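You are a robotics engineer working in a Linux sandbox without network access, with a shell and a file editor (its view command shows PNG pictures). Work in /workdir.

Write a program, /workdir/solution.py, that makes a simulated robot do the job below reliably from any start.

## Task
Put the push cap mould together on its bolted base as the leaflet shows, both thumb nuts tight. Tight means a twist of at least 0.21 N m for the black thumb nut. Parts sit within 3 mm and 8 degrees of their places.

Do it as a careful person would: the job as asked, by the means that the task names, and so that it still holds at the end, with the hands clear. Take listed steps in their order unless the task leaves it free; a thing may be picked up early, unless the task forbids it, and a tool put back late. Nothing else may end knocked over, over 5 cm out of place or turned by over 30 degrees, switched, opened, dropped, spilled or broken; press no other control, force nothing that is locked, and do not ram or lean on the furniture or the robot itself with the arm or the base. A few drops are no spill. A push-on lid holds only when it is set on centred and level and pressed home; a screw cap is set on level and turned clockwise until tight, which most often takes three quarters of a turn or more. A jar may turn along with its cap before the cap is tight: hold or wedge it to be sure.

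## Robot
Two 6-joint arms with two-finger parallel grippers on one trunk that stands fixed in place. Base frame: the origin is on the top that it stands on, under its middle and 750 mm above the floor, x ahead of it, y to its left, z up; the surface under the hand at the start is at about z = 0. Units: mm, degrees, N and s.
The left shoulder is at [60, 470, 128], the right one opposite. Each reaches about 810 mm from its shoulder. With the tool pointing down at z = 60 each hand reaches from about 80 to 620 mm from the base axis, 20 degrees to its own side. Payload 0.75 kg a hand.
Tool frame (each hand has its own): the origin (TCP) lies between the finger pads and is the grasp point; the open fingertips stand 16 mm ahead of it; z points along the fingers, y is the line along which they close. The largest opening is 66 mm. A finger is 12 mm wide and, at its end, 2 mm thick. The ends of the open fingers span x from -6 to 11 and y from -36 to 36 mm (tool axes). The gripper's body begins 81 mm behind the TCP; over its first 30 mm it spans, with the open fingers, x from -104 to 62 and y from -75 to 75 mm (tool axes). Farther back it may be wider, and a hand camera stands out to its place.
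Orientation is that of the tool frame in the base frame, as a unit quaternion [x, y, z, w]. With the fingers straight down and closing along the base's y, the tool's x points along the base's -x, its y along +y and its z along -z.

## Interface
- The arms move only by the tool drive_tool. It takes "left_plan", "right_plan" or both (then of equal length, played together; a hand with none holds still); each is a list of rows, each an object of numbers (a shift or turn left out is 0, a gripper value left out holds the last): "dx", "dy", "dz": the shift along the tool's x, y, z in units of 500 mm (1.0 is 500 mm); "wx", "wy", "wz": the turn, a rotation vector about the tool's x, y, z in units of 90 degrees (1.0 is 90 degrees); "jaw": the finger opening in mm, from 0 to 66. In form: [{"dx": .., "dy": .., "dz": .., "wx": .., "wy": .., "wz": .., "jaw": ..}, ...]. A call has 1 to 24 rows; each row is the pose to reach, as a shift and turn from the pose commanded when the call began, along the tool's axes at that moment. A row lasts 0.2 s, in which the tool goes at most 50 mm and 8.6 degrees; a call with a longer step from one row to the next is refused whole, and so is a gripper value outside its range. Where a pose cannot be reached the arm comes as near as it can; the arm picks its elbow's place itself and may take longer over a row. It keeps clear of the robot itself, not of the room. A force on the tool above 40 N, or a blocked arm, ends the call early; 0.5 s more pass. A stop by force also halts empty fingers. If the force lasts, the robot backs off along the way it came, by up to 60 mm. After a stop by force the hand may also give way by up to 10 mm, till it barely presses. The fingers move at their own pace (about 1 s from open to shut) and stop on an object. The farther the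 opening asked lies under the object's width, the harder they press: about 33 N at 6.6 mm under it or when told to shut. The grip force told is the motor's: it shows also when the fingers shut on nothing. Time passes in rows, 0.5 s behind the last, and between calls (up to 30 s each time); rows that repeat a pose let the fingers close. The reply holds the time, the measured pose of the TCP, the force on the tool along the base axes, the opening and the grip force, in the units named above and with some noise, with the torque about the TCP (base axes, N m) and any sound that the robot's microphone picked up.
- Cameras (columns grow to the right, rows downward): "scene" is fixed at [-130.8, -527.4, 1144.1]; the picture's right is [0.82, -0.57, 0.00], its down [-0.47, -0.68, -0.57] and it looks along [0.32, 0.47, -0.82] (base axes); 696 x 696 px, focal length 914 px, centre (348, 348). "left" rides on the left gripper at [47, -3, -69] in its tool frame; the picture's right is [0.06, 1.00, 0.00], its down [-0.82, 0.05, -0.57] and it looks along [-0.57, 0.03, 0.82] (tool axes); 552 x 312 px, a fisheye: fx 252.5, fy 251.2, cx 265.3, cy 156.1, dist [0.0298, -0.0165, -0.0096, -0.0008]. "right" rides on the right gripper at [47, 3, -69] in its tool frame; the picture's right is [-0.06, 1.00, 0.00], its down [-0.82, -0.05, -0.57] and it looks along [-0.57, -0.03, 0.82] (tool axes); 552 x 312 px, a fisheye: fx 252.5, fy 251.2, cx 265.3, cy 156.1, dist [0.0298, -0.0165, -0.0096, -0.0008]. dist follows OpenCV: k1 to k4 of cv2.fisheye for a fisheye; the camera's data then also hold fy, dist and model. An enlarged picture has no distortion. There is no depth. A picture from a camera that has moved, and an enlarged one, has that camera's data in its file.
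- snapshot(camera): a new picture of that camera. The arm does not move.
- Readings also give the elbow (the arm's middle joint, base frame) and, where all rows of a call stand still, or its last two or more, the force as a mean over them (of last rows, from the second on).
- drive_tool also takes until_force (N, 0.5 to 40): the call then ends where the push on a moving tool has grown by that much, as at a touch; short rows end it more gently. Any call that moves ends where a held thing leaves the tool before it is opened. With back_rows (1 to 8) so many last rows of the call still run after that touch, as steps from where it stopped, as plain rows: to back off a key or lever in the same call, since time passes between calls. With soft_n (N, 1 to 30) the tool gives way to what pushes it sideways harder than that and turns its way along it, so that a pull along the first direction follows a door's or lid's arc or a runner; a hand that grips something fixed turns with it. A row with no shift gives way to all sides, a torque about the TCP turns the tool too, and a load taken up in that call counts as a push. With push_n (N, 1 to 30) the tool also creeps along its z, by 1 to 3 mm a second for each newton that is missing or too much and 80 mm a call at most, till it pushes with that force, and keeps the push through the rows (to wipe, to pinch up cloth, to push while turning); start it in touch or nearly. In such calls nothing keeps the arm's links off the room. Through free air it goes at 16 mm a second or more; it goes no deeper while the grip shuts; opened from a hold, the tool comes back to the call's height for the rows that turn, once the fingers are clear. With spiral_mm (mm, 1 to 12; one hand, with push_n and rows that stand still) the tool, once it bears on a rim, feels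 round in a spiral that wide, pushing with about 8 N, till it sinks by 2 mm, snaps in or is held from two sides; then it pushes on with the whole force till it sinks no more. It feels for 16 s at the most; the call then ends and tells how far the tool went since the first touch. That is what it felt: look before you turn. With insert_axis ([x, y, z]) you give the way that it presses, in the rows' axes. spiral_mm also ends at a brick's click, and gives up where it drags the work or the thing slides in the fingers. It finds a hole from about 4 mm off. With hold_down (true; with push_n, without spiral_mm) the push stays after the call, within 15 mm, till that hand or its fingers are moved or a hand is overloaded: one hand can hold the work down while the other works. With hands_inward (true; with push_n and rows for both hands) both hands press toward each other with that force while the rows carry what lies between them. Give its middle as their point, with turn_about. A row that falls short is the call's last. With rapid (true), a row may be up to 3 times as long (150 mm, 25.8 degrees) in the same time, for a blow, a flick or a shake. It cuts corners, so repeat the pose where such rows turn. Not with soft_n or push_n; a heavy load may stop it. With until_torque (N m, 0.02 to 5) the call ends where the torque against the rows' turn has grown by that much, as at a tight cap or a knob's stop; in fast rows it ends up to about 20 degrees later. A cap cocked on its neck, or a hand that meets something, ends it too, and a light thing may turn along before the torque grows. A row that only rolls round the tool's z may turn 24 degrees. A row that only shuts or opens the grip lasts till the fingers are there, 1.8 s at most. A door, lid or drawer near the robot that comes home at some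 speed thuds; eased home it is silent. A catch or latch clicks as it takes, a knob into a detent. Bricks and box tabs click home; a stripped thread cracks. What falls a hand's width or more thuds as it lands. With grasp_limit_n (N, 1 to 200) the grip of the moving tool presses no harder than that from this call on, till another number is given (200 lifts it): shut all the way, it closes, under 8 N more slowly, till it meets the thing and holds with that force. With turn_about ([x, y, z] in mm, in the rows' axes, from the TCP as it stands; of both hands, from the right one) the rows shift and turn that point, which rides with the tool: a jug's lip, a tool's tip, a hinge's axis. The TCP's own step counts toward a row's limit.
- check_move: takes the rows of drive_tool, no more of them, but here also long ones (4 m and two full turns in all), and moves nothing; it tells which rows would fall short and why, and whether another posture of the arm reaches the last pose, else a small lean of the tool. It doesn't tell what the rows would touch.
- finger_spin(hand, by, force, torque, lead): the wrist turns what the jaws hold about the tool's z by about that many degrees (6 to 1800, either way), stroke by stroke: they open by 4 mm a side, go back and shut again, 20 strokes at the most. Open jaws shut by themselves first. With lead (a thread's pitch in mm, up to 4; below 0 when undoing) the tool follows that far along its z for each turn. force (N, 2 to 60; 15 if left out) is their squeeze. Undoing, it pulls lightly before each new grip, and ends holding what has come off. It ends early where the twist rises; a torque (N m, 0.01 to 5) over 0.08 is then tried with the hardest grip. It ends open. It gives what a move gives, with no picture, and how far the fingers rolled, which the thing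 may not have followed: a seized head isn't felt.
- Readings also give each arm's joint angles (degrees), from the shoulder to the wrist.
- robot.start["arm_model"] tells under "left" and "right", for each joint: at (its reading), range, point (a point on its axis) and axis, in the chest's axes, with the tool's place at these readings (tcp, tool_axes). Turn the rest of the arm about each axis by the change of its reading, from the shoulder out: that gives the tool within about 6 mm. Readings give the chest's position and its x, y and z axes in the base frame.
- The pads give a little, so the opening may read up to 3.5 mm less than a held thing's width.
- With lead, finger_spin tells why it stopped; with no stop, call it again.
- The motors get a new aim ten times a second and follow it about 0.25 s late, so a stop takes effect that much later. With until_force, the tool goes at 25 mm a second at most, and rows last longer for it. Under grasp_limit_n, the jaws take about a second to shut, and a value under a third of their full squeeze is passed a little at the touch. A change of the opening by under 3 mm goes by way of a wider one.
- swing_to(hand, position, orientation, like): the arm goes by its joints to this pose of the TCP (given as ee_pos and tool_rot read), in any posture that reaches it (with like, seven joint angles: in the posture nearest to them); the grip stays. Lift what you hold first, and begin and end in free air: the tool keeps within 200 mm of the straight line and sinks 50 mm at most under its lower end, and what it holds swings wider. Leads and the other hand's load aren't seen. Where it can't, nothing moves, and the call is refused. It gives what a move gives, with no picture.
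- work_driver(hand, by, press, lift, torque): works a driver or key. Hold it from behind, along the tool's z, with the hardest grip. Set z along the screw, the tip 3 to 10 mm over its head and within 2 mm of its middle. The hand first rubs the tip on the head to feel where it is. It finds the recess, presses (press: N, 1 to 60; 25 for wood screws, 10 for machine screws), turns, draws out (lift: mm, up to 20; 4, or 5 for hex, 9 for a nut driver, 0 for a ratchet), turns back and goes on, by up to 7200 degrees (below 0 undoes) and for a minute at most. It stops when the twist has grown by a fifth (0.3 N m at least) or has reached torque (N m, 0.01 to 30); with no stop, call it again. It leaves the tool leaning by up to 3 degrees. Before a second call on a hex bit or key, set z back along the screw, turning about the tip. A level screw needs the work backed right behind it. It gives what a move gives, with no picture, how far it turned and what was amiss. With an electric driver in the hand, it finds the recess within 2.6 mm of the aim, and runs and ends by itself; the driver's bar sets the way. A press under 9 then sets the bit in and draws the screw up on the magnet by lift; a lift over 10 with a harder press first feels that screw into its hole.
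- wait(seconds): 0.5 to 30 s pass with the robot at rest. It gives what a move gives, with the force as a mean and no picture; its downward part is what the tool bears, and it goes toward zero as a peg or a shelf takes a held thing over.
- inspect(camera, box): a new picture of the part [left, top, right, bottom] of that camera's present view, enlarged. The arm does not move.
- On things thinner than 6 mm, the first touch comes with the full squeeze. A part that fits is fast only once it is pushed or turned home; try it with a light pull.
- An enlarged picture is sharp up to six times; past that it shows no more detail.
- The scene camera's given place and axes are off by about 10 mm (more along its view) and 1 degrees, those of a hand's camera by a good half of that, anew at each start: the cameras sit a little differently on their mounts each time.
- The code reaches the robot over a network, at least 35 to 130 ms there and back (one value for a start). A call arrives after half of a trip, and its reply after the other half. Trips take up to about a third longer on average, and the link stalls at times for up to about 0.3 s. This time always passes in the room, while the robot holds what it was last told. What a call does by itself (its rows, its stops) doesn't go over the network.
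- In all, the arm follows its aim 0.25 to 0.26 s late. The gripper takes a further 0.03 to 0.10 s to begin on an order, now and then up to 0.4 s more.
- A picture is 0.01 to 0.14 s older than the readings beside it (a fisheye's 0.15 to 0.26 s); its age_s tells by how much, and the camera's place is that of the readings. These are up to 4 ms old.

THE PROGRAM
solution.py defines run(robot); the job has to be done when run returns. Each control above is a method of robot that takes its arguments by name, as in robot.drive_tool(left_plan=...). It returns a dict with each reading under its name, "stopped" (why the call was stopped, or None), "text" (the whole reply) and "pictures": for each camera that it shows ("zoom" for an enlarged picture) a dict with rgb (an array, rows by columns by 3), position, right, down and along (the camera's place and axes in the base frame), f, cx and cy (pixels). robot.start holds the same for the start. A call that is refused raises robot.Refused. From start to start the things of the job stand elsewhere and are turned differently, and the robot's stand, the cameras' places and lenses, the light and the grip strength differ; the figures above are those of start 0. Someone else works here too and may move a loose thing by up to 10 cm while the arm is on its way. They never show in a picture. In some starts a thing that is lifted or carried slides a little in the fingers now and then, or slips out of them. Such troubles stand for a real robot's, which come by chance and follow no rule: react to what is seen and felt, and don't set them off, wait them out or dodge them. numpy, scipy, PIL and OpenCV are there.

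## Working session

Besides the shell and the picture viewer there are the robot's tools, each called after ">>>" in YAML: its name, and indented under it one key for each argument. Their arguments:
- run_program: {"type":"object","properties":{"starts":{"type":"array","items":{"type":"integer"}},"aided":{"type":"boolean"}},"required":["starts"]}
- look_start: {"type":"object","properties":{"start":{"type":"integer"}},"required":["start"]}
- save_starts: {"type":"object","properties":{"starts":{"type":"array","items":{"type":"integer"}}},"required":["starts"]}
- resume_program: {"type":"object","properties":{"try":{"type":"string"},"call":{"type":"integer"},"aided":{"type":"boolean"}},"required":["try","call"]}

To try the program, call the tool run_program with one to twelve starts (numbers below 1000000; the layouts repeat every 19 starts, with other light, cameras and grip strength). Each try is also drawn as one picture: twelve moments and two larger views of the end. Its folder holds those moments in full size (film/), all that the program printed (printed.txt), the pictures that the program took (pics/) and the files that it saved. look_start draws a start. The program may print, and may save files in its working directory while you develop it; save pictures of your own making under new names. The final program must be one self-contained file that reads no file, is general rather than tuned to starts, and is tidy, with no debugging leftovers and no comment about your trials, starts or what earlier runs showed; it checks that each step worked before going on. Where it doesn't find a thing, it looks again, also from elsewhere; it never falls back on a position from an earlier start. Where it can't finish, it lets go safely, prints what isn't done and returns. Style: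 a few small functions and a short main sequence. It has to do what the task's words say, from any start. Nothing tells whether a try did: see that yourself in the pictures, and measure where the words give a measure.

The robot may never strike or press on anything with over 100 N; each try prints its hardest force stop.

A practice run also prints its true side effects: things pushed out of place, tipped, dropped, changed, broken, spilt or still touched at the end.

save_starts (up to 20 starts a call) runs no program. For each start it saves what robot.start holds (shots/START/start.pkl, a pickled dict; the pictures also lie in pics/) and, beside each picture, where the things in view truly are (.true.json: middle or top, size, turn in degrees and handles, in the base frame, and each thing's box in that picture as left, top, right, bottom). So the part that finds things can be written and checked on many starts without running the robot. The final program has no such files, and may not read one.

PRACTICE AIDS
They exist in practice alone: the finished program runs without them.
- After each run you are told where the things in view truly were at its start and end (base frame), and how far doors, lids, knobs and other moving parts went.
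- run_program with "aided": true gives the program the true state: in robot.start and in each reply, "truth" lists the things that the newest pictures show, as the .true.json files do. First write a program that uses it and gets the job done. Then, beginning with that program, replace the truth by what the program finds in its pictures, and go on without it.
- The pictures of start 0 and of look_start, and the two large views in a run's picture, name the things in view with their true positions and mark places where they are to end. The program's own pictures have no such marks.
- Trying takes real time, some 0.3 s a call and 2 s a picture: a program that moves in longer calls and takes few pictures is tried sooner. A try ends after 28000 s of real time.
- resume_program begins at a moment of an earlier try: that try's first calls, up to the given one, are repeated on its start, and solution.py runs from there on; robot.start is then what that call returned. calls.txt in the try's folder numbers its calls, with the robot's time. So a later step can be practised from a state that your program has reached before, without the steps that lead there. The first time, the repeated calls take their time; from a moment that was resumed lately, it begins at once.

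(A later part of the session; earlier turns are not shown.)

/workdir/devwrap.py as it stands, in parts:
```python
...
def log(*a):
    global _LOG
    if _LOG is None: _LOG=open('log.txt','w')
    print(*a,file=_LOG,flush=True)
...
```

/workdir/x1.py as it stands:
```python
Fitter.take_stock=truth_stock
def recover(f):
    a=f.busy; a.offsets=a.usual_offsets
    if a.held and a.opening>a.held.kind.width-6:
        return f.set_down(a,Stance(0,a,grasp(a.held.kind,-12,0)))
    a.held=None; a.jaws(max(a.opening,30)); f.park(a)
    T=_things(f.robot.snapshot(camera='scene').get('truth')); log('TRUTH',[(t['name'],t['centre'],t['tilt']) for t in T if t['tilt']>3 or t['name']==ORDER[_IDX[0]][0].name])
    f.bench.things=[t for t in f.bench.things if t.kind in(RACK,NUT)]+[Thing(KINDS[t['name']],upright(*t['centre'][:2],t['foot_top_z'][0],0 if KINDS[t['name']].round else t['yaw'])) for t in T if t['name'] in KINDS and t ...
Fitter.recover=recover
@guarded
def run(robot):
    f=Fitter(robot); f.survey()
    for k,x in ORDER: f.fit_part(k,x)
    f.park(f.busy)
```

>>> run_program:
  starts: [1,12,10,13,15,17,0,16,18,2]
  aided: true

```text
start 1: the program ran to its end; ended at 966 s after 576 calls; force stops 0; side effects: none; picture: runs/023_start1/film.png
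truly, at the start (base frame, mm): black ejector plate middle [195.0, 80.0, 6.0], turned 60.0 degrees; blue retainer plate middle [218.0, 270.0, 5.0], turned 19.0 degrees; silver core plate middle [453.0, 247.0, 8.0], turned 77.0 degrees; gold cavity plate middle [441.0, 42.0, 10.0], turned 67.0 degrees; ejector pin middle [480.0, -150.0, 39.0], turned -90.0 degrees; red buffer middle [341.0, 369.0, 11.0], turned 155.0 degrees; grey spacer middle [388.0, -86.0, 22.0], turned 25.0 degrees; copper core middle [531.0, -315.0, 11.0], turned -121.0 degrees; brass guide bush middle [67.0, -158.0, 13.0], turned -73.0 degrees; ejector pin middle [480.0, -200.0, 39.0], turned -90.0 degrees; red buffer middle [273.0, 352.0, 11.0], turned -57.0 degrees; grey spacer middle [372.0, -193.0, 22.0], turned 101.0 degrees; copper core middle [196.0, -42.0, 11.0], turned 104.0 degrees; brass guide bush middle [166.0, -155.0, 13.0], turned -47.0 degrees; steel sprue bush middle [582.0, -251.0, 16.0], turned 4.0 degrees; black thumb nut middle [301.0, -236.0, 8.0], turned -133.0 degrees
truly, at the end (base frame, mm): black ejector plate middle [305.0, 50.0, 22.0], turned 90.0 degrees; blue retainer plate middle [305.0, 50.0, 33.0], turned -90.0 degrees; silver core plate middle [305.0, 50.0, 69.0], turned 90.0 degrees; gold cavity plate middle [305.0, 50.0, 87.0], turned 90.0 degrees; red buffer middle [306.0, 77.0, 49.0], turned 106.0 degrees; grey spacer middle [305.0, 114.0, 38.0], turned 69.0 degrees; brass guide bush middle [305.0, -14.0, 92.0], turned -104.0 degrees; red buffer middle [305.0, 23.0, 49.0], turned -119.0 degrees; grey spacer middle [305.0, -14.0, 38.0], turned 131.0 degrees; copper core middle [306.0, 76.0, 80.0], turned 120.0 degrees; brass guide bush middle [305.0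, 114.0, 92.0], turned -15.0 degrees; steel sprue bush middle [306.0, 50.0, 93.0], turned 43.0 degrees; black thumb nut middle [305.0, -14.0, 112.0], turned -165.0 degrees; black thumb nut middle [247.0, -271.0, 8.0], turned 38.0 degrees; black handle collar middle [480.0, 582.0, 63.0], turned 90.0 degrees; red push cap middle [335.0, 560.0, 9.0], turned -90.0 degrees
the steel sprue bush is not where it was
the steel sprue bush is not where it was
ERR ValueError('max() iterable argument is empty')

start 12: the program ran to its end; ended at 201 s after 122 calls; force stops 0; side effects: none; picture: runs/023_start12/film.png
truly, at the start (base frame, mm): black ejector plate middle [108.0, 324.0, 6.0], turned -115.0 degrees; blue retainer plate middle [396.0, 240.0, 5.0], turned -160.0 degrees; silver core plate middle [458.0, 421.0, 8.0], turned -149.0 degrees; gold cavity plate middle [456.0, 13.0, 10.0], turned -86.0 degrees; ejector pin middle [480.0, -150.0, 39.0], turned -90.0 degrees; red buffer middle [419.0, 123.0, 11.0], turned 15.0 degrees; grey spacer middle [430.0, -276.0, 22.0], turned 165.0 degrees; copper core middle [272.0, -292.0, 11.0], turned 99.0 degrees; brass guide bush middle [523.0, -340.0, 13.0], turned -21.0 degrees; ejector pin middle [480.0, -200.0, 39.0], turned -90.0 degrees; red buffer middle [390.0, 319.0, 11.0], turned -69.0 degrees; grey spacer middle [338.0, -149.0, 22.0], turned -103.0 degrees; copper core middle [252.0, -195.0, 11.0], turned 159.0 degrees; brass guide bush middle [151.0, -55.0, 13.0], turned 17.0 degrees; steel sprue bush middle [390.0, -377.0, 16.0], turned -120.0 degrees; black thumb nut middle [310.0, -226.0, 8.0], turned -153.0 degrees
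truly, at the end (base frame, mm): black ejector plate middle [108.0, 324.0, 6.0], turned -115.0 degrees; blue retainer plate middle [396.0, 240.0, 5.0], turned -160.0 degrees; silver core plate middle [458.0, 421.0, 8.0], turned -149.0 degrees; gold cavity plate middle [456.0, 13.0, 10.0], turned -86.0 degrees; ejector pin middle [480.0, -150.0, 39.0], turned -90.0 degrees; red buffer middle [419.0, 123.0, 11.0], turned 15.0 degrees; grey spacer middle [430.0, -276.0, 22.0], turned 165.0 degrees; copper core middle [272.0, -292.0, 11.0], turned 99.0 degrees; brass guide bush middle [523.0, -340.0, 13.0], turned -21.0 degrees; ejector pin middle [480.0, -200.0, 39.0], turned -90.0 degrees; red buffer middle [390.0, 319.0, 11.0], turned -69.0 degrees; grey spacer middle [338.0, -149.0, 22.0], turned -103.0 degrees; copper core middle [252.0, -195.0, 11.0], turned 159.0 degrees; brass guide bush middle [151.0, -55.0, 13.0], turned 17.0 degrees; steel sprue bush middle [390.0, -377.0, 16.0], turned -120.0 degrees; black thumb nut middle [310.0, -226.0, 8.0], turned -153.0 degrees
the left arm fell short
the left arm fell short
the left arm fell short
the left arm fell short
the left arm fell short
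the left arm fell short
the left arm fell short
the left arm fell short
ERR Setback('the black ejector plate could not be fitted')

start 10: the program ran to its end; ended at 359 s after 230 calls; force stops 0; side effects: none; picture: runs/023_start10/film.png
truly, at the start (base frame, mm): black ejector plate middle [524.0, 401.0, 6.0], turned 144.0 degrees; blue retainer plate middle [373.0, 272.0, 5.0], turned -94.0 degrees; silver core plate middle [172.0, 219.0, 8.0], turned 76.0 degrees; gold cavity plate middle [416.0, 111.0, 10.0], turned -110.0 degrees; ejector pin middle [480.0, -150.0, 39.0], turned -90.0 degrees; red buffer middle [153.0, 358.0, 11.0], turned -75.0 degrees; grey spacer middle [218.0, -277.0, 22.0], turned -107.0 degrees; copper core middle [168.0, -24.0, 11.0], turned 153.0 degrees; brass guide bush middle [406.0, -327.0, 13.0], turned 128.0 degrees; ejector pin middle [480.0, -200.0, 39.0], turned -90.0 degrees; red buffer middle [301.0, 446.0, 11.0], turned 140.0 degrees; grey spacer middle [574.0, -264.0, 22.0], turned -126.0 degrees; copper core middle [401.0, -259.0, 11.0], turned -67.0 degrees; brass guide bush middle [369.0, -87.0, 13.0], turned -41.0 degrees; steel sprue bush middle [154.0, -168.0, 16.0], turned -8.0 degrees; black thumb nut middle [176.0, 38.0, 8.0], turned 173.0 degrees
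truly, at the end (base frame, mm): black ejector plate middle [305.0, 50.0, 22.0], turned 90.0 degrees; blue retainer plate middle [305.0, 50.0, 33.0], turned -90.0 degrees; silver core plate middle [172.0, 219.0, 8.0], turned 76.0 degrees; gold cavity plate middle [416.0, 111.0, 10.0], turned -110.0 degrees; ejector pin middle [305.0, 77.0, 57.0], turned -59.0 degrees; red buffer middle [153.0, 358.0, 11.0], turned -75.0 degrees; grey spacer middle [218.0, -277.0, 22.0], turned -107.0 degrees; copper core middle [168.0, -24.0, 11.0], turned 153.0 degrees; brass guide bush middle [406.0, -327.0, 13.0], turned 128.0 degrees; ejector pin middle [305.0, 23.0, 57.0], turned -15.0 degrees; red buffer middle [301.0, 446.0, 11.0], turned 140.0 degrees; copper core middle [401.0, -259.0, 11.0], turned -67.0 degrees; brass guide bush middle [369.0, -87.0, 13.0], turned -41.0 degrees; steel sprue bush middle [154.0, -168.0, 16.0], turned -8.0 degrees; black thumb nut middle [176.0, 38.0, 8.0], turned 173.0 degrees; black thumb nut middle [243.0, -87.0, 8.0], turned 46.0 degrees
the fingers missed the black ejector plate
the left arm fell short
the left arm fell short
the left arm fell short
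the left arm fell short
the left arm fell short
the left arm fell short
the left arm fell short
the left arm fell short
ERR Setback('the red buffer could not be fitted')

start 13: the program ran to its end; ended at 143 s after 100 calls; force stops 0; side effects: none; picture: runs/023_start13/film.png
truly, at the start (base frame, mm): black ejector plate middle [231.0, 354.0, 6.0], turned 23.0 degrees; blue retainer plate middle [488.0, 265.0, 5.0], turned -97.0 degrees; silver core plate middle [462.0, 451.0, 8.0], turned -11.0 degrees; gold cavity plate middle [488.0, 87.0, 10.0], turned -90.0 degrees; ejector pin middle [480.0, -100.0, 39.0], turned -90.0 degrees; red buffer middle [240.0, 568.0, 11.0], turned -140.0 degrees; grey spacer middle [329.0, 275.0, 22.0], turned 80.0 degrees; copper core middle [339.0, -113.0, 11.0], turned -165.0 degrees; brass guide bush middle [347.0, -262.0, 13.0], turned -131.0 degrees; ejector pin middle [480.0, -150.0, 39.0], turned -90.0 degrees; red buffer middle [200.0, 160.0, 11.0], turned 110.0 degrees; grey spacer middle [428.0, 135.0, 22.0], turned 76.0 degrees; copper core middle [217.0, 17.0, 11.0], turned -4.0 degrees; brass guide bush middle [196.0, 88.0, 13.0], turned -11.0 degrees; steel sprue bush middle [355.0, -166.0, 16.0], turned 41.0 degrees; black thumb nut middle [318.0, -56.0, 8.0], turned -180.0 degrees
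truly, at the end (base frame, mm): black ejector plate middle [192.0, 414.0, 6.0], turned 19.0 degrees; blue retainer plate middle [488.0, 265.0, 5.0], turned -97.0 degrees; silver core plate middle [462.0, 451.0, 8.0], turned -11.0 degrees; gold cavity plate middle [488.0, 87.0, 10.0], turned -90.0 degrees; ejector pin middle [480.0, -100.0, 39.0], turned -90.0 degrees; red buffer middle [240.0, 568.0, 11.0], turned -140.0 degrees; grey spacer middle [329.0, 275.0, 22.0], turned 80.0 degrees; copper core middle [339.0, -113.0, 11.0], turned -165.0 degrees; brass guide bush middle [347.0, -262.0, 13.0], turned -131.0 degrees; ejector pin middle [480.0, -150.0, 39.0], turned -90.0 degrees; red buffer middle [200.0, 160.0, 11.0], turned 110.0 degrees; grey spacer middle [428.0, 135.0, 22.0], turned 76.0 degrees; copper core middle [217.0, 17.0, 11.0], turned -4.0 degrees; brass guide bush middle [196.0, 88.0, 13.0], turned -11.0 degrees; steel sprue bush middle [355.0, -166.0, 16.0], turned 41.0 degrees; black thumb nut middle [318.0, -56.0, 8.0], turned -180.0 degrees
the black ejector plate is not where it was
the left arm fell short
the left arm fell short
the left arm fell short
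the left arm fell short
the left arm fell short
the left arm fell short
the left arm fell short
ERR Setback('the black ejector plate could not be fitted')

start 15: the program ran to its end; ended at 230 s after 129 calls; force stops 0; side effects: none; picture: runs/023_start15/film.png
truly, at the start (base frame, mm): black ejector plate middle [149.0, 156.0, 6.0], turned -86.0 degrees; blue retainer plate middle [450.0, 186.0, 5.0], turned 17.0 degrees; silver core plate middle [321.0, 395.0, 8.0], turned -87.0 degrees; gold cavity plate middle [467.0, -8.0, 10.0], turned -83.0 degrees; ejector pin middle [480.0, -150.0, 39.0], turned -90.0 degrees; red buffer middle [362.0, 257.0, 11.0], turned -173.0 degrees; grey spacer middle [235.0, -248.0, 22.0], turned -26.0 degrees; copper core middle [225.0, -59.0, 11.0], turned 27.0 degrees; brass guide bush middle [337.0, -193.0, 13.0], turned -93.0 degrees; ejector pin middle [480.0, -200.0, 39.0], turned -90.0 degrees; red buffer middle [397.0, 319.0, 11.0], turned 3.0 degrees; grey spacer middle [131.0, -60.0, 22.0], turned 134.0 degrees; copper core middle [382.0, -1.0, 11.0], turned -6.0 degrees; brass guide bush middle [368.0, -248.0, 13.0], turned -138.0 degrees; steel sprue bush middle [118.0, -155.0, 16.0], turned 64.0 degrees; black thumb nut middle [398.0, -63.0, 8.0], turned 98.0 degrees
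truly, at the end (base frame, mm): black ejector plate middle [149.0, 156.0, 6.0], turned -86.0 degrees; blue retainer plate middle [450.0, 186.0, 5.0], turned 17.0 degrees; silver core plate middle [321.0, 395.0, 8.0], turned -87.0 degrees; gold cavity plate middle [467.0, -8.0, 10.0], turned -83.0 degrees; ejector pin middle [480.0, -150.0, 39.0], turned -90.0 degrees; red buffer middle [362.0, 257.0, 11.0], turned -173.0 degrees; grey spacer middle [235.0, -248.0, 22.0], turned -26.0 degrees; copper core middle [225.0, -59.0, 11.0], turned 27.0 degrees; brass guide bush middle [337.0, -193.0, 13.0], turned -93.0 degrees; ejector pin middle [480.0, -200.0, 39.0], turned -90.0 degrees; red buffer middle [397.0, 319.0, 11.0], turned 3.0 degrees; grey spacer middle [131.0, -60.0, 22.0], turned 134.0 degrees; copper core middle [382.0, -1.0, 11.0], turned -6.0 degrees; brass guide bush middle [368.0, -248.0, 13.0], turned -138.0 degrees; steel sprue bush middle [118.0, -155.0, 16.0], turned 64.0 degrees; black thumb nut middle [398.0, -63.0, 8.0], turned 98.0 degrees
the fingers missed the black ejector plate
the fingers missed the black ejector plate
the fingers missed the black ejector plate
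the fingers missed the black ejector plate
the fingers missed the black ejector plate
the fingers missed the black ejector plate
the fingers missed the black ejector plate
the fingers missed the black ejector plate
ERR Setback('the black ejector plate could not be fitted')

start 17: the program ran to its end; ended at 707 s after 457 calls; force stops 0; side effects: none; picture: runs/023_start17/film.png
truly, at the start (base frame, mm): black ejector plate middle [157.0, 133.0, 6.0], turned -11.0 degrees; blue retainer plate middle [313.0, 223.0, 5.0], turned -9.0 degrees; silver core plate middle [438.0, 376.0, 8.0], turned 40.0 degrees; gold cavity plate middle [410.0, 51.0, 10.0], turned 99.0 degrees; ejector pin middle [480.0, -150.0, 39.0], turned -90.0 degrees; red buffer middle [288.0, 302.0, 11.0], turned -10.0 degrees; grey spacer middle [437.0, -64.0, 22.0], turned 0.0 degrees; copper core middle [247.0, -253.0, 11.0], turned -169.0 degrees; brass guide bush middle [589.0, -204.0, 13.0], turned -27.0 degrees; ejector pin middle [480.0, -200.0, 39.0], turned -90.0 degrees; red buffer middle [310.0, 345.0, 11.0], turned 26.0 degrees; grey spacer middle [121.0, 9.0, 22.0], turned 43.0 degrees; copper core middle [189.0, -50.0, 11.0], turned -150.0 degrees; brass guide bush middle [338.0, -197.0, 13.0], turned 113.0 degrees; steel sprue bush middle [120.0, -155.0, 16.0], turned -129.0 degrees; black thumb nut middle [346.0, -118.0, 8.0], turned 153.0 degrees
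truly, at the end (base frame, mm): black ejector plate middle [305.0, 50.0, 22.0], turned -90.0 degrees; blue retainer plate middle [305.0, 50.0, 33.0], turned -90.0 degrees; silver core plate middle [305.0, 50.0, 69.0], turned -90.0 degrees; gold cavity plate middle [305.0, 50.0, 87.0], turned 90.0 degrees; red buffer middle [305.0, 24.0, 49.0], turned -55.0 degrees; grey spacer middle [305.0, -14.0, 38.0], turned 15.0 degrees; copper core middle [305.0, 23.0, 80.0], turned -140.0 degrees; brass guide bush middle [305.0, -14.0, 92.0], turned 16.0 degrees; ejector pin middle [305.0, 23.0, 57.0], turned -46.0 degrees; red buffer middle [305.0, 77.0, 49.0], turned -20.0 degrees; grey spacer middle [305.0, 114.0, 38.0], turned 12.0 degrees; copper core middle [305.0, 77.0, 80.0], turned -135.0 degrees; brass guide bush middle [305.0, 114.0, 92.0], turned 144.0 degrees; steel sprue bush middle [120.0, -155.0, 16.0], turned -129.0 degrees; black thumb nut middle [346.0, -118.0, 8.0], turned 153.0 degrees; black thumb nut middle [347.0, -272.0, 8.0], turned 31.0 degrees
the brass guide bush does not sit in its place
ERR ValueError('max() iterable argument is empty')

start 0: the program ran to its end; ended at 225 s after 134 calls; force stops 0; side effects: mo retainer is still touched; picture: runs/023_start0/film.png
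truly, at the start (base frame, mm): black ejector plate middle [232.0, 248.0, 6.0], turned 88.0 degrees; blue retainer plate middle [215.0, 447.0, 5.0], turned -29.0 degrees; silver core plate middle [465.0, 365.0, 8.0], turned 11.0 degrees; gold cavity plate middle [475.0, 76.0, 10.0], turned 108.0 degrees; ejector pin middle [480.0, -150.0, 39.0], turned -90.0 degrees; red buffer middle [202.0, 118.0, 11.0], turned -169.0 degrees; grey spacer middle [383.0, 165.0, 22.0], turned -23.0 degrees; copper core middle [377.0, -30.0, 11.0], turned -19.0 degrees; brass guide bush middle [424.0, -114.0, 13.0], turned -163.0 degrees; ejector pin middle [480.0, -200.0, 39.0], turned -90.0 degrees; red buffer middle [229.0, 363.0, 11.0], turned 156.0 degrees; grey spacer middle [156.0, -82.0, 22.0], turned 69.0 degrees; copper core middle [369.0, -95.0, 11.0], turned 90.0 degrees; brass guide bush middle [484.0, -56.0, 13.0], turned -13.0 degrees; steel sprue bush middle [153.0, -138.0, 16.0], turned -110.0 degrees; black thumb nut middle [188.0, 54.0, 8.0], turned -147.0 degrees
truly, at the end (base frame, mm): black ejector plate middle [305.0, 50.0, 22.0], turned 90.0 degrees; blue retainer plate middle [125.0, 72.0, 67.0], turned -84.0 degrees; silver core plate middle [465.0, 365.0, 8.0], turned 11.0 degrees; gold cavity plate middle [475.0, 76.0, 10.0], turned 108.0 degrees; ejector pin middle [305.0, 76.0, 57.0], turned -45.0 degrees; red buffer middle [202.0, 118.0, 11.0], turned -169.0 degrees; grey spacer middle [383.0, 165.0, 22.0], turned -23.0 degrees; copper core middle [377.0, -30.0, 11.0], turned -19.0 degrees; brass guide bush middle [424.0, -114.0, 13.0], turned -163.0 degrees; ejector pin middle [305.0, 23.0, 57.0], turned -46.0 degrees; red buffer middle [229.0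, 363.0, 11.0], turned 156.0 degrees; grey spacer middle [156.0, -82.0, 22.0], turned 69.0 degrees; copper core middle [369.0, -95.0, 11.0], turned 90.0 degrees; brass guide bush middle [484.0, -56.0, 13.0], turned -13.0 degrees; steel sprue bush middle [153.0, -138.0, 16.0], turned -110.0 degrees; black thumb nut middle [188.0, 54.0, 8.0], turned -147.0 degrees
the blue retainer plate does not lie in the fingers as it should
ERR Setback('the blue retainer plate does not lie in the fingers as it sho

start 16: the program ran to its end; ended at 1343 s after 835 calls; force stops 0; side effects: none; picture: runs/023_start16/film.png
truly, at the start (base frame, mm): black ejector plate middle [154.0, 247.0, 6.0], turned -104.0 degrees; blue retainer plate middle [325.0, 161.0, 5.0], turned -123.0 degrees; silver core plate middle [403.0, 318.0, 8.0], turned -66.0 degrees; gold cavity plate middle [400.0, -67.0, 10.0], turned -135.0 degrees; ejector pin middle [430.0, -200.0, 39.0], turned -90.0 degrees; red buffer middle [262.0, 379.0, 11.0], turned -60.0 degrees; grey spacer middle [385.0, 51.0, 22.0], turned -64.0 degrees; copper core middle [145.0, -224.0, 11.0], turned 38.0 degrees; brass guide bush middle [351.0, -173.0, 13.0], turned 100.0 degrees; ejector pin middle [430.0, -250.0, 39.0], turned -90.0 degrees; red buffer middle [227.0, 301.0, 11.0], turned 75.0 degrees; grey spacer middle [311.0, -279.0, 22.0], turned 53.0 degrees; copper core middle [24.0, -182.0, 11.0], turned -43.0 degrees; brass guide bush middle [504.0, -280.0, 13.0], turned -167.0 degrees; steel sprue bush middle [211.0, -383.0, 16.0], turned -147.0 degrees; black thumb nut middle [150.0, -95.0, 8.0], turned 130.0 degrees
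truly, at the end (base frame, mm): black ejector plate middle [255.0, 0.0, 22.0], turned -90.0 degrees; blue retainer plate middle [255.0, 0.0, 33.0], turned 90.0 degrees; silver core plate middle [255.0, 0.0, 69.0], turned -90.0 degrees; gold cavity plate middle [400.0, -67.0, 10.0], turned -135.0 degrees; ejector pin middle [255.0, 27.0, 57.0], turned -45.0 degrees; red buffer middle [255.0, 27.0, 49.0], turned -98.0 degrees; grey spacer middle [255.0, 65.0, 38.0], turned -92.0 degrees; copper core middle [255.0, -26.0, 80.0], turned 22.0 degrees; brass guide bush middle [351.0, -173.0, 13.0], turned 100.0 degrees; red buffer middle [256.0, -27.0, 49.0], turned 45.0 degrees; grey spacer middle [255.0, -64.0, 38.0], turned 98.0 degrees; copper core middle [261.0, -157.0, 11.0], turned -77.0 degrees; brass guide bush middle [504.0, -280.0, 13.0], turned -167.0 degrees; steel sprue bush middle [211.0, -383.0, 16.0], turned -147.0 degrees; black thumb nut middle [150.0, -95.0, 8.0], turned 130.0 degrees; black thumb nut middle [237.0, -215.0, 8.0], turned -26.0 degrees
the copper core does not sit in its place
the copper core does not go in
the copper core does not go in
the copper core does not go in
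the copper core does not go in
the copper core does not go in
the copper core does not go in
the copper core does not go in
ERR Setback('the copper core could not be fitted')

start 18: the program ran to its end; ended at 1182 s after 744 calls; force stops 0; side effects: none; picture: runs/023_start18/film.png
truly, at the start (base frame, mm): black ejector plate middle [104.0, -73.0, 6.0], turned 179.0 degrees; blue retainer plate middle [337.0, 135.0, 5.0], turned -78.0 degrees; silver core plate middle [464.0, 121.0, 8.0], turned -95.0 degrees; gold cavity plate middle [482.0, -79.0, 10.0], turned -91.0 degrees; ejector pin middle [480.0, -250.0, 39.0], turned -90.0 degrees; red buffer middle [189.0, 182.0, 11.0], turned -91.0 degrees; grey spacer middle [405.0, -227.0, 22.0], turned 80.0 degrees; copper core middle [386.0, -425.0, 11.0], turned 123.0 degrees; brass guide bush middle [407.0, -163.0, 13.0], turned 26.0 degrees; ejector pin middle [480.0, -300.0, 39.0], turned -90.0 degrees; red buffer middle [411.0, 265.0, 11.0], turned -99.0 degrees; grey spacer middle [382.0, -53.0, 22.0], turned 4.0 degrees; copper core middle [158.0, -255.0, 11.0], turned 59.0 degrees; brass guide bush middle [410.0, -274.0, 13.0], turned -1.0 degrees; steel sprue bush middle [468.0, -428.0, 16.0], turned 111.0 degrees; black thumb nut middle [212.0, -38.0, 8.0], turned -16.0 degrees
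truly, at the end (base frame, mm): black ejector plate middle [305.0, -49.0, 22.0], turned -90.0 degrees; blue retainer plate middle [305.0, -50.0, 33.0], turned -90.0 degrees; silver core plate middle [305.0, -50.0, 69.0], turned -90.0 degrees; gold cavity plate middle [305.0, -49.0, 87.0], turned -90.0 degrees; ejector pin middle [305.0, -23.0, 57.0], turned -59.0 degrees; red buffer middle [305.0, -77.0, 49.0], turned -90.0 degrees; grey spacer middle [305.0, -114.0, 38.0], turned 119.0 degrees; brass guide bush middle [305.0, 14.0, 92.0], turned 57.0 degrees; red buffer middle [305.0, -23.0, 49.0], turned -146.0 degrees; grey spacer middle [305.0, 15.0, 38.0], turned 31.0 degrees; brass guide bush middle [305.0, -114.0, 92.0], turned 26.0 degrees; steel sprue bush middle [305.0, -49.0, 93.0], turned 165.0 degrees; black thumb nut middle [305.0, -114.0, 112.0], turned -8.0 degrees; black thumb nut middle [346.0, -228.0, 8.0], turned 3.0 degrees; black handle collar middle [480.0, 482.0, 63.0], turned 90.0 degrees; red push cap middle [335.0, 460.0, 9.0], turned -90.0 degrees
stopped in row 6 (right hand): the held thing left the tool; the comma
the thumb nut does not get tight
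ERR ValueError('max() iterable argument is empty')

start 2: the program ran to its end; ended at 1030 s after 654 calls; force stops 1, the hardest at 58 N; side effects: none; picture: runs/023_start2/film.png
truly, at the start (base frame, mm): black ejector plate middle [183.0, 226.0, 6.0], turned -176.0 degrees; blue retainer plate middle [423.0, 188.0, 5.0], turned 44.0 degrees; silver core plate middle [397.0, 437.0, 8.0], turned -166.0 degrees; gold cavity plate middle [480.0, 5.0, 10.0], turned -86.0 degrees; ejector pin middle [480.0, -150.0, 39.0], turned -90.0 degrees; red buffer middle [391.0, 338.0, 11.0], turned 66.0 degrees; grey spacer middle [112.0, -185.0, 22.0], turned 52.0 degrees; copper core middle [428.0, -234.0, 11.0], turned 88.0 degrees; brass guide bush middle [178.0, -33.0, 13.0], turned -137.0 degrees; ejector pin middle [480.0, -200.0, 39.0], turned -90.0 degrees; red buffer middle [300.0, 358.0, 11.0], turned -62.0 degrees; grey spacer middle [226.0, 35.0, 22.0], turned 131.0 degrees; copper core middle [279.0, -132.0, 11.0], turned -136.0 degrees; brass guide bush middle [510.0, -117.0, 13.0], turned 77.0 degrees; steel sprue bush middle [545.0, -252.0, 16.0], turned -16.0 degrees; black thumb nut middle [414.0, 41.0, 8.0], turned -5.0 degrees
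truly, at the end (base frame, mm): black ejector plate middle [305.0, 50.0, 22.0], turned 90.0 degrees; blue retainer plate middle [305.0, 50.0, 33.0], turned -90.0 degrees; silver core plate middle [305.0, 50.0, 69.0], turned 90.0 degrees; gold cavity plate middle [305.0, 50.0, 87.0], turned -90.0 degrees; red buffer middle [305.0, 23.0, 49.0], turned 4.0 degrees; grey spacer middle [305.0, -14.0, 38.0], turned 54.0 degrees; copper core middle [305.0, 23.0, 80.0], turned 133.0 degrees; brass guide bush middle [305.0, 114.0, 92.0], turned -122.0 degrees; ejector pin middle [305.0, 23.0, 57.0], turned -45.0 degrees; red buffer middle [304.0, 78.0, 49.0], turned -111.0 degrees; grey spacer middle [305.0, 114.0, 38.0], turned 131.0 degrees; copper core middle [305.0, 77.0, 80.0], turned -135.0 degrees; brass guide bush middle [305.0, -14.0, 92.0], turned 101.0 degrees; steel sprue bush middle [306.0, 51.0, 93.0], turned 15.0 degrees; black thumb nut middle [305.0, -14.0, 112.0], turned -15.0 degrees; black thumb nut middle [199.0, -208.0, 8.0], turned 107.0 degrees
the red buffer is not where it was
stopped in row 3 (left hand): the force on the tool passed its limit a
ERR ValueError('max() iterable argument is empty')
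```

```bash
cd /workdir; cat > sm.sh <<'E'
#!/bin/sh
for r in runs/$1_*; do echo "== $r parts $(grep -c '^PART' $r/log.txt) conf $(grep -c 'CONFIRM True' $r/log.txt) rocks $(grep -c 'rock' $r/log.txt) lowerF $(grep -c 'lower.*False' $r/log.txt) $(grep END $r/log.txt)"; grep -E "TRUTH|Error" $r/log.txt | cut -c1-200 | head -${2:-3}; done
E
chmod +x sm.sh; ./sm.sh 023
```

```text
== runs/023_start0 parts 4 conf 3 rocks 0 lowerF 0 END real 200 cpu 19
== runs/023_start1 parts 17 conf 16 rocks 2 lowerF 1 END real 1977 cpu 57
TRUTH [('steel sprue bush', [582.0, -251.0, 16.0], 0)]
TRUTH [('steel sprue bush', [582.0, -251.0, 16.0], 0)]
ValueError: max() iterable argument is empty
== runs/023_start10 parts 5 conf 4 rocks 0 lowerF 0 END real 295 cpu 20
TRUTH [('black ejector plate', [603.0, 363.0, 6.0], 0)]
TRUTH [('red buffer', [153.0, 358.0, 11.0], 0), ('red buffer', [301.0, 446.0, 11.0], 0)]
TRUTH [('red buffer', [153.0, 358.0, 11.0], 0), ('red buffer', [301.0, 446.0, 11.0], 0)]
== runs/023_start12 parts 1 conf 0 rocks 0 lowerF 0 END real 155 cpu 11
TRUTH [('black ejector plate', [108.0, 324.0, 6.0], 0)]
TRUTH [('black ejector plate', [108.0, 324.0, 6.0], 0)]
TRUTH [('black ejector plate', [108.0, 324.0, 6.0], 0)]
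== runs/023_start13 parts 1 conf 0 rocks 0 lowerF 0 END real 126 cpu 11
TRUTH [('black ejector plate', [192.0, 414.0, 6.0], 0)]
TRUTH [('black ejector plate', [192.0, 414.0, 6.0], 0)]
TRUTH [('black ejector plate', [192.0, 414.0, 6.0], 0)]
== runs/023_start15 parts 1 conf 0 rocks 0 lowerF 0 END real 178 cpu 11
TRUTH [('black ejector plate', [149.0, 156.0, 6.0], 0)]
TRUTH [('black ejector plate', [149.0, 156.0, 6.0], 0)]
TRUTH [('black ejector plate', [149.0, 156.0, 6.0], 0)]
== runs/023_start16 parts 10 conf 9 rocks 56 lowerF 28 END real 3628 cpu 66
TRUTH [('copper core', [254.0, -27.0, 80.0], 0), ('copper core', [24.0, -182.0, 11.0], 0)]
== runs/023_start17 parts 14 conf 13 rocks 0 lowerF 0 END real 1063 cpu 38
TRUTH [('brass guide bush', [305.0, -14.0, 92.0], 0), ('brass guide bush', [305.0, 114.0, 92.0], 0)]
ValueError: max() iterable argument is empty
SETBACK ERR ValueError('max() iterable argument is empty')
== runs/023_start18 parts 16 conf 15 rocks 3 lowerF 0 END real 2838 cpu 60
TRUTH [('grey spacer', [403.0, -229.0, 22.0], 0), ('grey spacer', [382.0, -53.0, 22.0], 0)]
TRUTH [('black thumb nut', [305.0, -114.0, 112.0], 0)]
ValueError: max() iterable argument is empty
== runs/023_start2 parts 16 conf 15 rocks 4 lowerF 2 END real 2381 cpu 44
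TRUTH [('red buffer', [305.0, 23.0, 49.0], 0), ('red buffer', [272.0, 415.0, 11.0], 0)]
TRUTH [('black thumb nut', [305.0, -14.0, 112.0], 0)]
ValueError: max() iterable argument is empty
```

```bash
cd /workdir && ls && wc -l src/*.py devwrap.py x1.py tools.py dry.py
```

```text
ana.py
build.sh
data
devlib.py
devwrap.py
dims.py
dry.py
e1.py
e2.py
e3.py
e4.py
jl.py
kin0.py
lg.sh
mont.py
ov.py
pics
pl.sh
replay.py
runs
shots
sm.sh
solution.py
src
start0
t1.py
t10.py
t11.py
t12.py
t13.py
t2.py
t3.py
t4.py
t5.py
t6.py
t7.py
t8.py
t9.py
tools.py
v
vis0.py
x1.py
x2.py
  154 src/a_geom.py
   79 src/b_parts.py
  162 src/c_view.py
  201 src/d_arm.py
   78 src/e_bench.py
  407 src/f_job.py
  116 devwrap.py
   14 x1.py
   27 tools.py
   47 dry.py
 1285 total
```

```bash
cd /workdir && cat src/a_geom.py src/b_parts.py
```

```text
"""Puts the push cap mould together. The hand cameras measure every pose by fitting shape models to edges."""
import copy
import functools
import itertools
from dataclasses import dataclass

import cv2
import numpy as np
from scipy import fft
from scipy.optimize import least_squares
from scipy.spatial.transform import Rotation

inv, norm = np.linalg.inv, np.linalg.norm


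# ---------------------------------------------------------------- poses (4 x 4 matrices; mm and degrees)

def pose(at=(0, 0, 0), turn=(0, 0, 0)):
    T = np.eye(4)
    T[:3, :3], T[:3, 3] = cv2.Rodrigues(np.radians(np.array(turn, float)))[0], at
    return T


def frame(at, rotation):
    return pose(at, rotation.as_rotvec(degrees=True))


def upright(x, y, z=0, yaw=0):
    return pose((x, y, z), (0, 0, yaw))


def raised(T, by):
    return pose((0, 0, by)) @ T


def apply(T, points):
    return np.asarray(points, float) @ T[:3, :3].T + T[:3, 3]


def turn_of(T):
    return Rotation.from_matrix(T[:3, :3]).as_rotvec(degrees=True)


def yaw_of(T):
    return np.degrees(np.arctan2(T[1, 0], T[0, 0]))


def nudged(T, by):
    """T shifted by by[:3] and turned about its own origin by by[3:]."""
    out = pose(turn=by[3:]) @ T
    out[:3, 3] = T[:3, 3] + by[:3]
    return out


def gap(A, B):
    """The nudge that takes B to A."""
    return np.r_[A[:3, 3] - B[:3, 3], turn_of(A @ inv(B))]


def swing(a, b):
    """The shortest turn from direction a to direction b."""
    axis = np.cross(a, b)
    return axis / (norm(axis) + 1e-12) * np.degrees(np.arctan2(norm(axis), np.dot(a, b)))


def wrapped(angle):
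    return (angle + 180) % 360 - 180


# ---------------------------------------------------------------- shapes

def quad(x0, x1, y0, y1, z):
    return [(x0, y0, z), (x1, y0, z), (x1, y1, z), (x0, y1, z)]


def box(x0, x1, y0, y1, z0, z1):
    return quad(x0, x1, y0, y1, z0) + quad(x0, x1, y0, y1, z1)


def slab(length, width, height, bevel=.45):
    x, y = length / 2, width / 2
    return quad(-x, x, -y, y, 0) + quad(bevel - x, x - bevel, bevel - y, y - bevel, height)


def pair(x, *rest):
    return [(x, *rest), (-x, *rest)]


def line(a, b, step):
    a, along = np.array(a, float), np.subtract(b, a)
    n = max(1, int(norm(along) / step))
    return np.c_[a + np.outer((np.arange(n) + .5) / n, along), np.tile(along / norm(along), (n, 1))]


def ring(x, y, r, z, step):
    a = np.linspace(0, 2 * np.pi, max(10, int(6.3 * r / step)), endpoint=False)
    return np.c_[x + r * np.cos(a), y + r * np.sin(a), z + 0 * a, -np.sin(a), np.cos(a), 0 * a]


def faces(corners):
    """Outward normals and offsets of a block's six faces."""
    c = corners[np.array([(0, 1, 2, 3), (4, 5, 6, 7), (0, 1, 5, 4), (1, 2, 6, 5), (2, 3, 7, 6), (3, 0, 4, 7)])]
    n = np.cross(c[:, 2] - c[:, 0], c[:, 3] - c[:, 1])
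    n *= (np.sign((n * (c.mean(1) - corners.mean(0))).sum(1)) / norm(n, axis=1))[:, None]
    return n, (n * c.mean(1)).sum(1)


class Shape:
    """Convex blocks (8 corners), upright rods (x, y, r, z0, z1, top's r) and the rims of holes (x, y, r, z)."""

    def __init__(self, blocks=(), rods=(), rims=()):
        self.blocks, self.rods, self.rims = [np.array(b, float) for b in blocks], list(rods), list(rims)
        self.faces = [faces(b) for b in self.blocks]

    def joined(self, other, x, y, z):
        return Shape(self.blocks + [b + (x, y, z) for b in other.blocks],
                     self.rods + [np.add(r, (x, y, 0, z, z, 0)) for r in other.rods],
                     self.rims + [np.add(r, (x, y, 0, z)) for r in other.rims])

    def hulls(self):
        """The corners of each solid."""
        return self.blocks + [np.vstack([ring(x, y, r, z, 5)[:, :3] for z in ends]) for x, y, r, *ends, _ in self.rods]

    def outline(self, eye, step):
        """Points on the edges and silhouettes for this eye, and the edges' directions there."""
        out = [line(c[i], c[j], step) for c in self.blocks for k in range(4)
               for i, j in ((k, (k + 1) % 4), (k + 4, (k + 1) % 4 + 4), (k, k + 4))]
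        out += [ring(*rim, step) for rim in self.rims]
        for x, y, r, z0, z1, top in self.rods:
            out += [ring(x, y, r, z0, step), ring(x, y, top, z1, step)]
            away = np.hypot(eye[0] - x, eye[1] - y)
            if away > r and z1 - z0 > 5:
                for a in np.arctan2(eye[1] - y, eye[0] - x) + np.arccos(r / away) * np.array([1, -1]):
                    foot = x + r * np.cos(a), y + r * np.sin(a)
                    out.append(line((*foot, z0), (*foot, z1 - r + top), step))
        return np.hsplit(np.vstack(out), 2)

    def hides(self, points, eye, grow=-.1):
        ray = eye - points + 1e-7
        hidden = np.zeros(len(points), bool)
        for n, offset in self.faces:
            rate = ray @ n.T
            t = (offset + grow - points @ n.T) / rate
            hidden |= np.where(rate < 0, t, 0).max(1).clip(0) < np.where(rate > 0, t, 1).min(1).clip(None, 1)
        flat = (ray[:, :2] ** 2).sum(1)
        for x, y, r, z0, z1, _ in self.rods:
            off = points[:, :2] - (x, y)
            mid = -(off * ray[:, :2]).sum(1) / flat
            half = np.sqrt((mid ** 2 - ((off ** 2).sum(1) - (r + grow) ** 2) / flat).clip(0))
            t = (np.array([[z0 - grow], [z1 + grow]]) - points[:, 2]) / ray[:, 2]
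            hidden |= np.maximum(mid - half, t.min(0)).clip(0) < np.minimum(mid + half, t.max(0)).clip(None, 1)
        return hidden


# ---------------------------------------------------------------- the mould and the hand

@dataclass(eq=False)
class Kind:
    name: str
    shape: Shape
    height: float           # of its top face
    width: float = 0        # between the fingers
    grip: float = 0         # height of the fingertips above its foot
    seats: tuple = ()       # along the base
    level: float = 0        # of its foot above the table, once seated
    entries: tuple = ()     # heights above the seat at which it meets something that guides it
    thread: float = 0       # the last stretch to its seat, which it goes by being turned

    @property
    def round(self):
        return not self.shape.blocks


def plate(length, height, rims):
    return Shape([slab(length, 56, height)], rims=[(x, 0, r, height) for x, r in rims]), height, 56


def turned(bore, *stages):
    height = stages[-1][2]
    return Shape(rods=[(0, 0, *stage) for stage in stages], rims=[(0, 0, bore, height)] * (bore > 0)), height


BASE = Kind("base", Shape([slab(209, 82.4, 16, 0)],
                          pair(64, 0, 5.9, 16, 103.8, 4.45) + pair(64, 0, 4, 103.8, 122, 3)
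                          + pair(43, 0, 2.9, 16, 41.6, 1.6)
                          + pair(94.2, 30, 4.6, 16, 20.4, 4.6) + pair(94.2, -30, 4.6, 16, 20.4, 4.6)), 16)
RACK = Kind("rack", Shape([slab(170, 36, 24, 0)], pair(74.5, 0, 5.2, 24, 26.5, 5.2),
                          [(x, 0, 7.1, 24) for x in (-50, 0, 50)]), 24)
PIN = Kind("ejector pin", *turned(0, (6.5, 0, 5, 6.2), (4, 5, 69.6, 2.85)), 8, 47, (-27, 27), 22, (6,))
NUT = Kind("black thumb nut", *turned(4.4, (9, 0, 4, 9), (14, 4, 15, 13.3)), 28, 2, (-64, 64), 105, (10,), 7.5)
STEPS = (
    Kind("black ejector plate", *plate(100, 12, pair(43, 4.1) + pair(27, 7.7)), 2.5, (0,), 16, (26,)),
    PIN,
    Kind("blue retainer plate", *plate(100, 10, pair(43, 4.1) + pair(27, 5.2)), 1.8, (0,), 28, (63, 14)),
    Kind("red buffer", *turned(4.7, (10, 0, 22, 10)), 20, 6, (-27, 27), 38, (53,)),
    Kind("grey spacer", *turned(6.6, (12.5, 0, 45, 12.45)), 25, 26, (-64, 64), 16, (106, 88)),
    Kind("silver core plate", *plate(160, 16, pair(64, 7.1) + pair(27, 16.2)), 2.5, (0,), 61, (61, 43, 30)),
    Kind("copper core", *turned(4.55, (15, 0, 8, 15), (11, 8, 22, 9.05)), 22, 10, (-27, 27), 69, (22, 8)),
    Kind("gold cavity plate", *plate(160, 20, pair(64, 9.9) + [(0, 6.6)]), 3, (0,), 77, (45, 14)),
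    Kind("brass guide bush", *turned(6.35, (9, 0, 18, 9), (12, 18, 26, 12)), 24, 19.5, (-64, 64), 79, (43, 25, 18)),
    Kind("steel sprue bush", *turned(5.7, (6, 0, 19, 6), (11, 19, 31, 9.5)), 22, 21, (0,), 78, (19,)),
    NUT,
)


def fingers(opening):
    y = opening / 2
    finger = np.array(quad(-1.6, 8.4, y - .2, y + 1.3, 16) + quad(-36.5, 26.7, y + 9.7, y + 45.2, -79))
    return Shape([finger, finger * (1, -1, 1)])


@functools.cache
def hand_points(opening):
    """Points all over the fingers and the undersides of the rail and the two cameras."""
    bodies = [box(-38, 30, -75, 75, -81, -111), box(33, 62, -15, 15, -57, -111),
              [(-106, -26, -90), (-50, -26, -108), (-50, 26, -108), (-106, 26, -90)] + quad(-112, -50, -26, 26, -140)]
    lines = [line(a, b, 6) for c in fingers(opening).blocks + Shape(bodies).blocks
             for i, j, k, m in ((0, 1, 3, 2), (0, 1, 4, 5), (1, 2, 5, 6), (2, 3, 6, 7), (3, 0, 7, 4))
             for a, b in zip(np.linspace(c[i], c[j], 8), np.linspace(c[k], c[m], 8))]
    return np.vstack([points[:, :3] for points in lines] + fingers(opening).blocks)


def pointing(lean=0):
    """The tool pointing down, leant about the line along which its fingers close."""
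    return pose(turn=(0, 180 + lean, 0))


def grasp(kind, lean, shift):
    """The tool's pose as seen from a part that it holds."""
    tilt = np.radians(abs(lean))
    return pose((shift, 0, kind.grip + 5 * (np.cos(tilt) + np.sin(tilt)))) @ pointing(lean) @ pose((-3, 0, -11))
```

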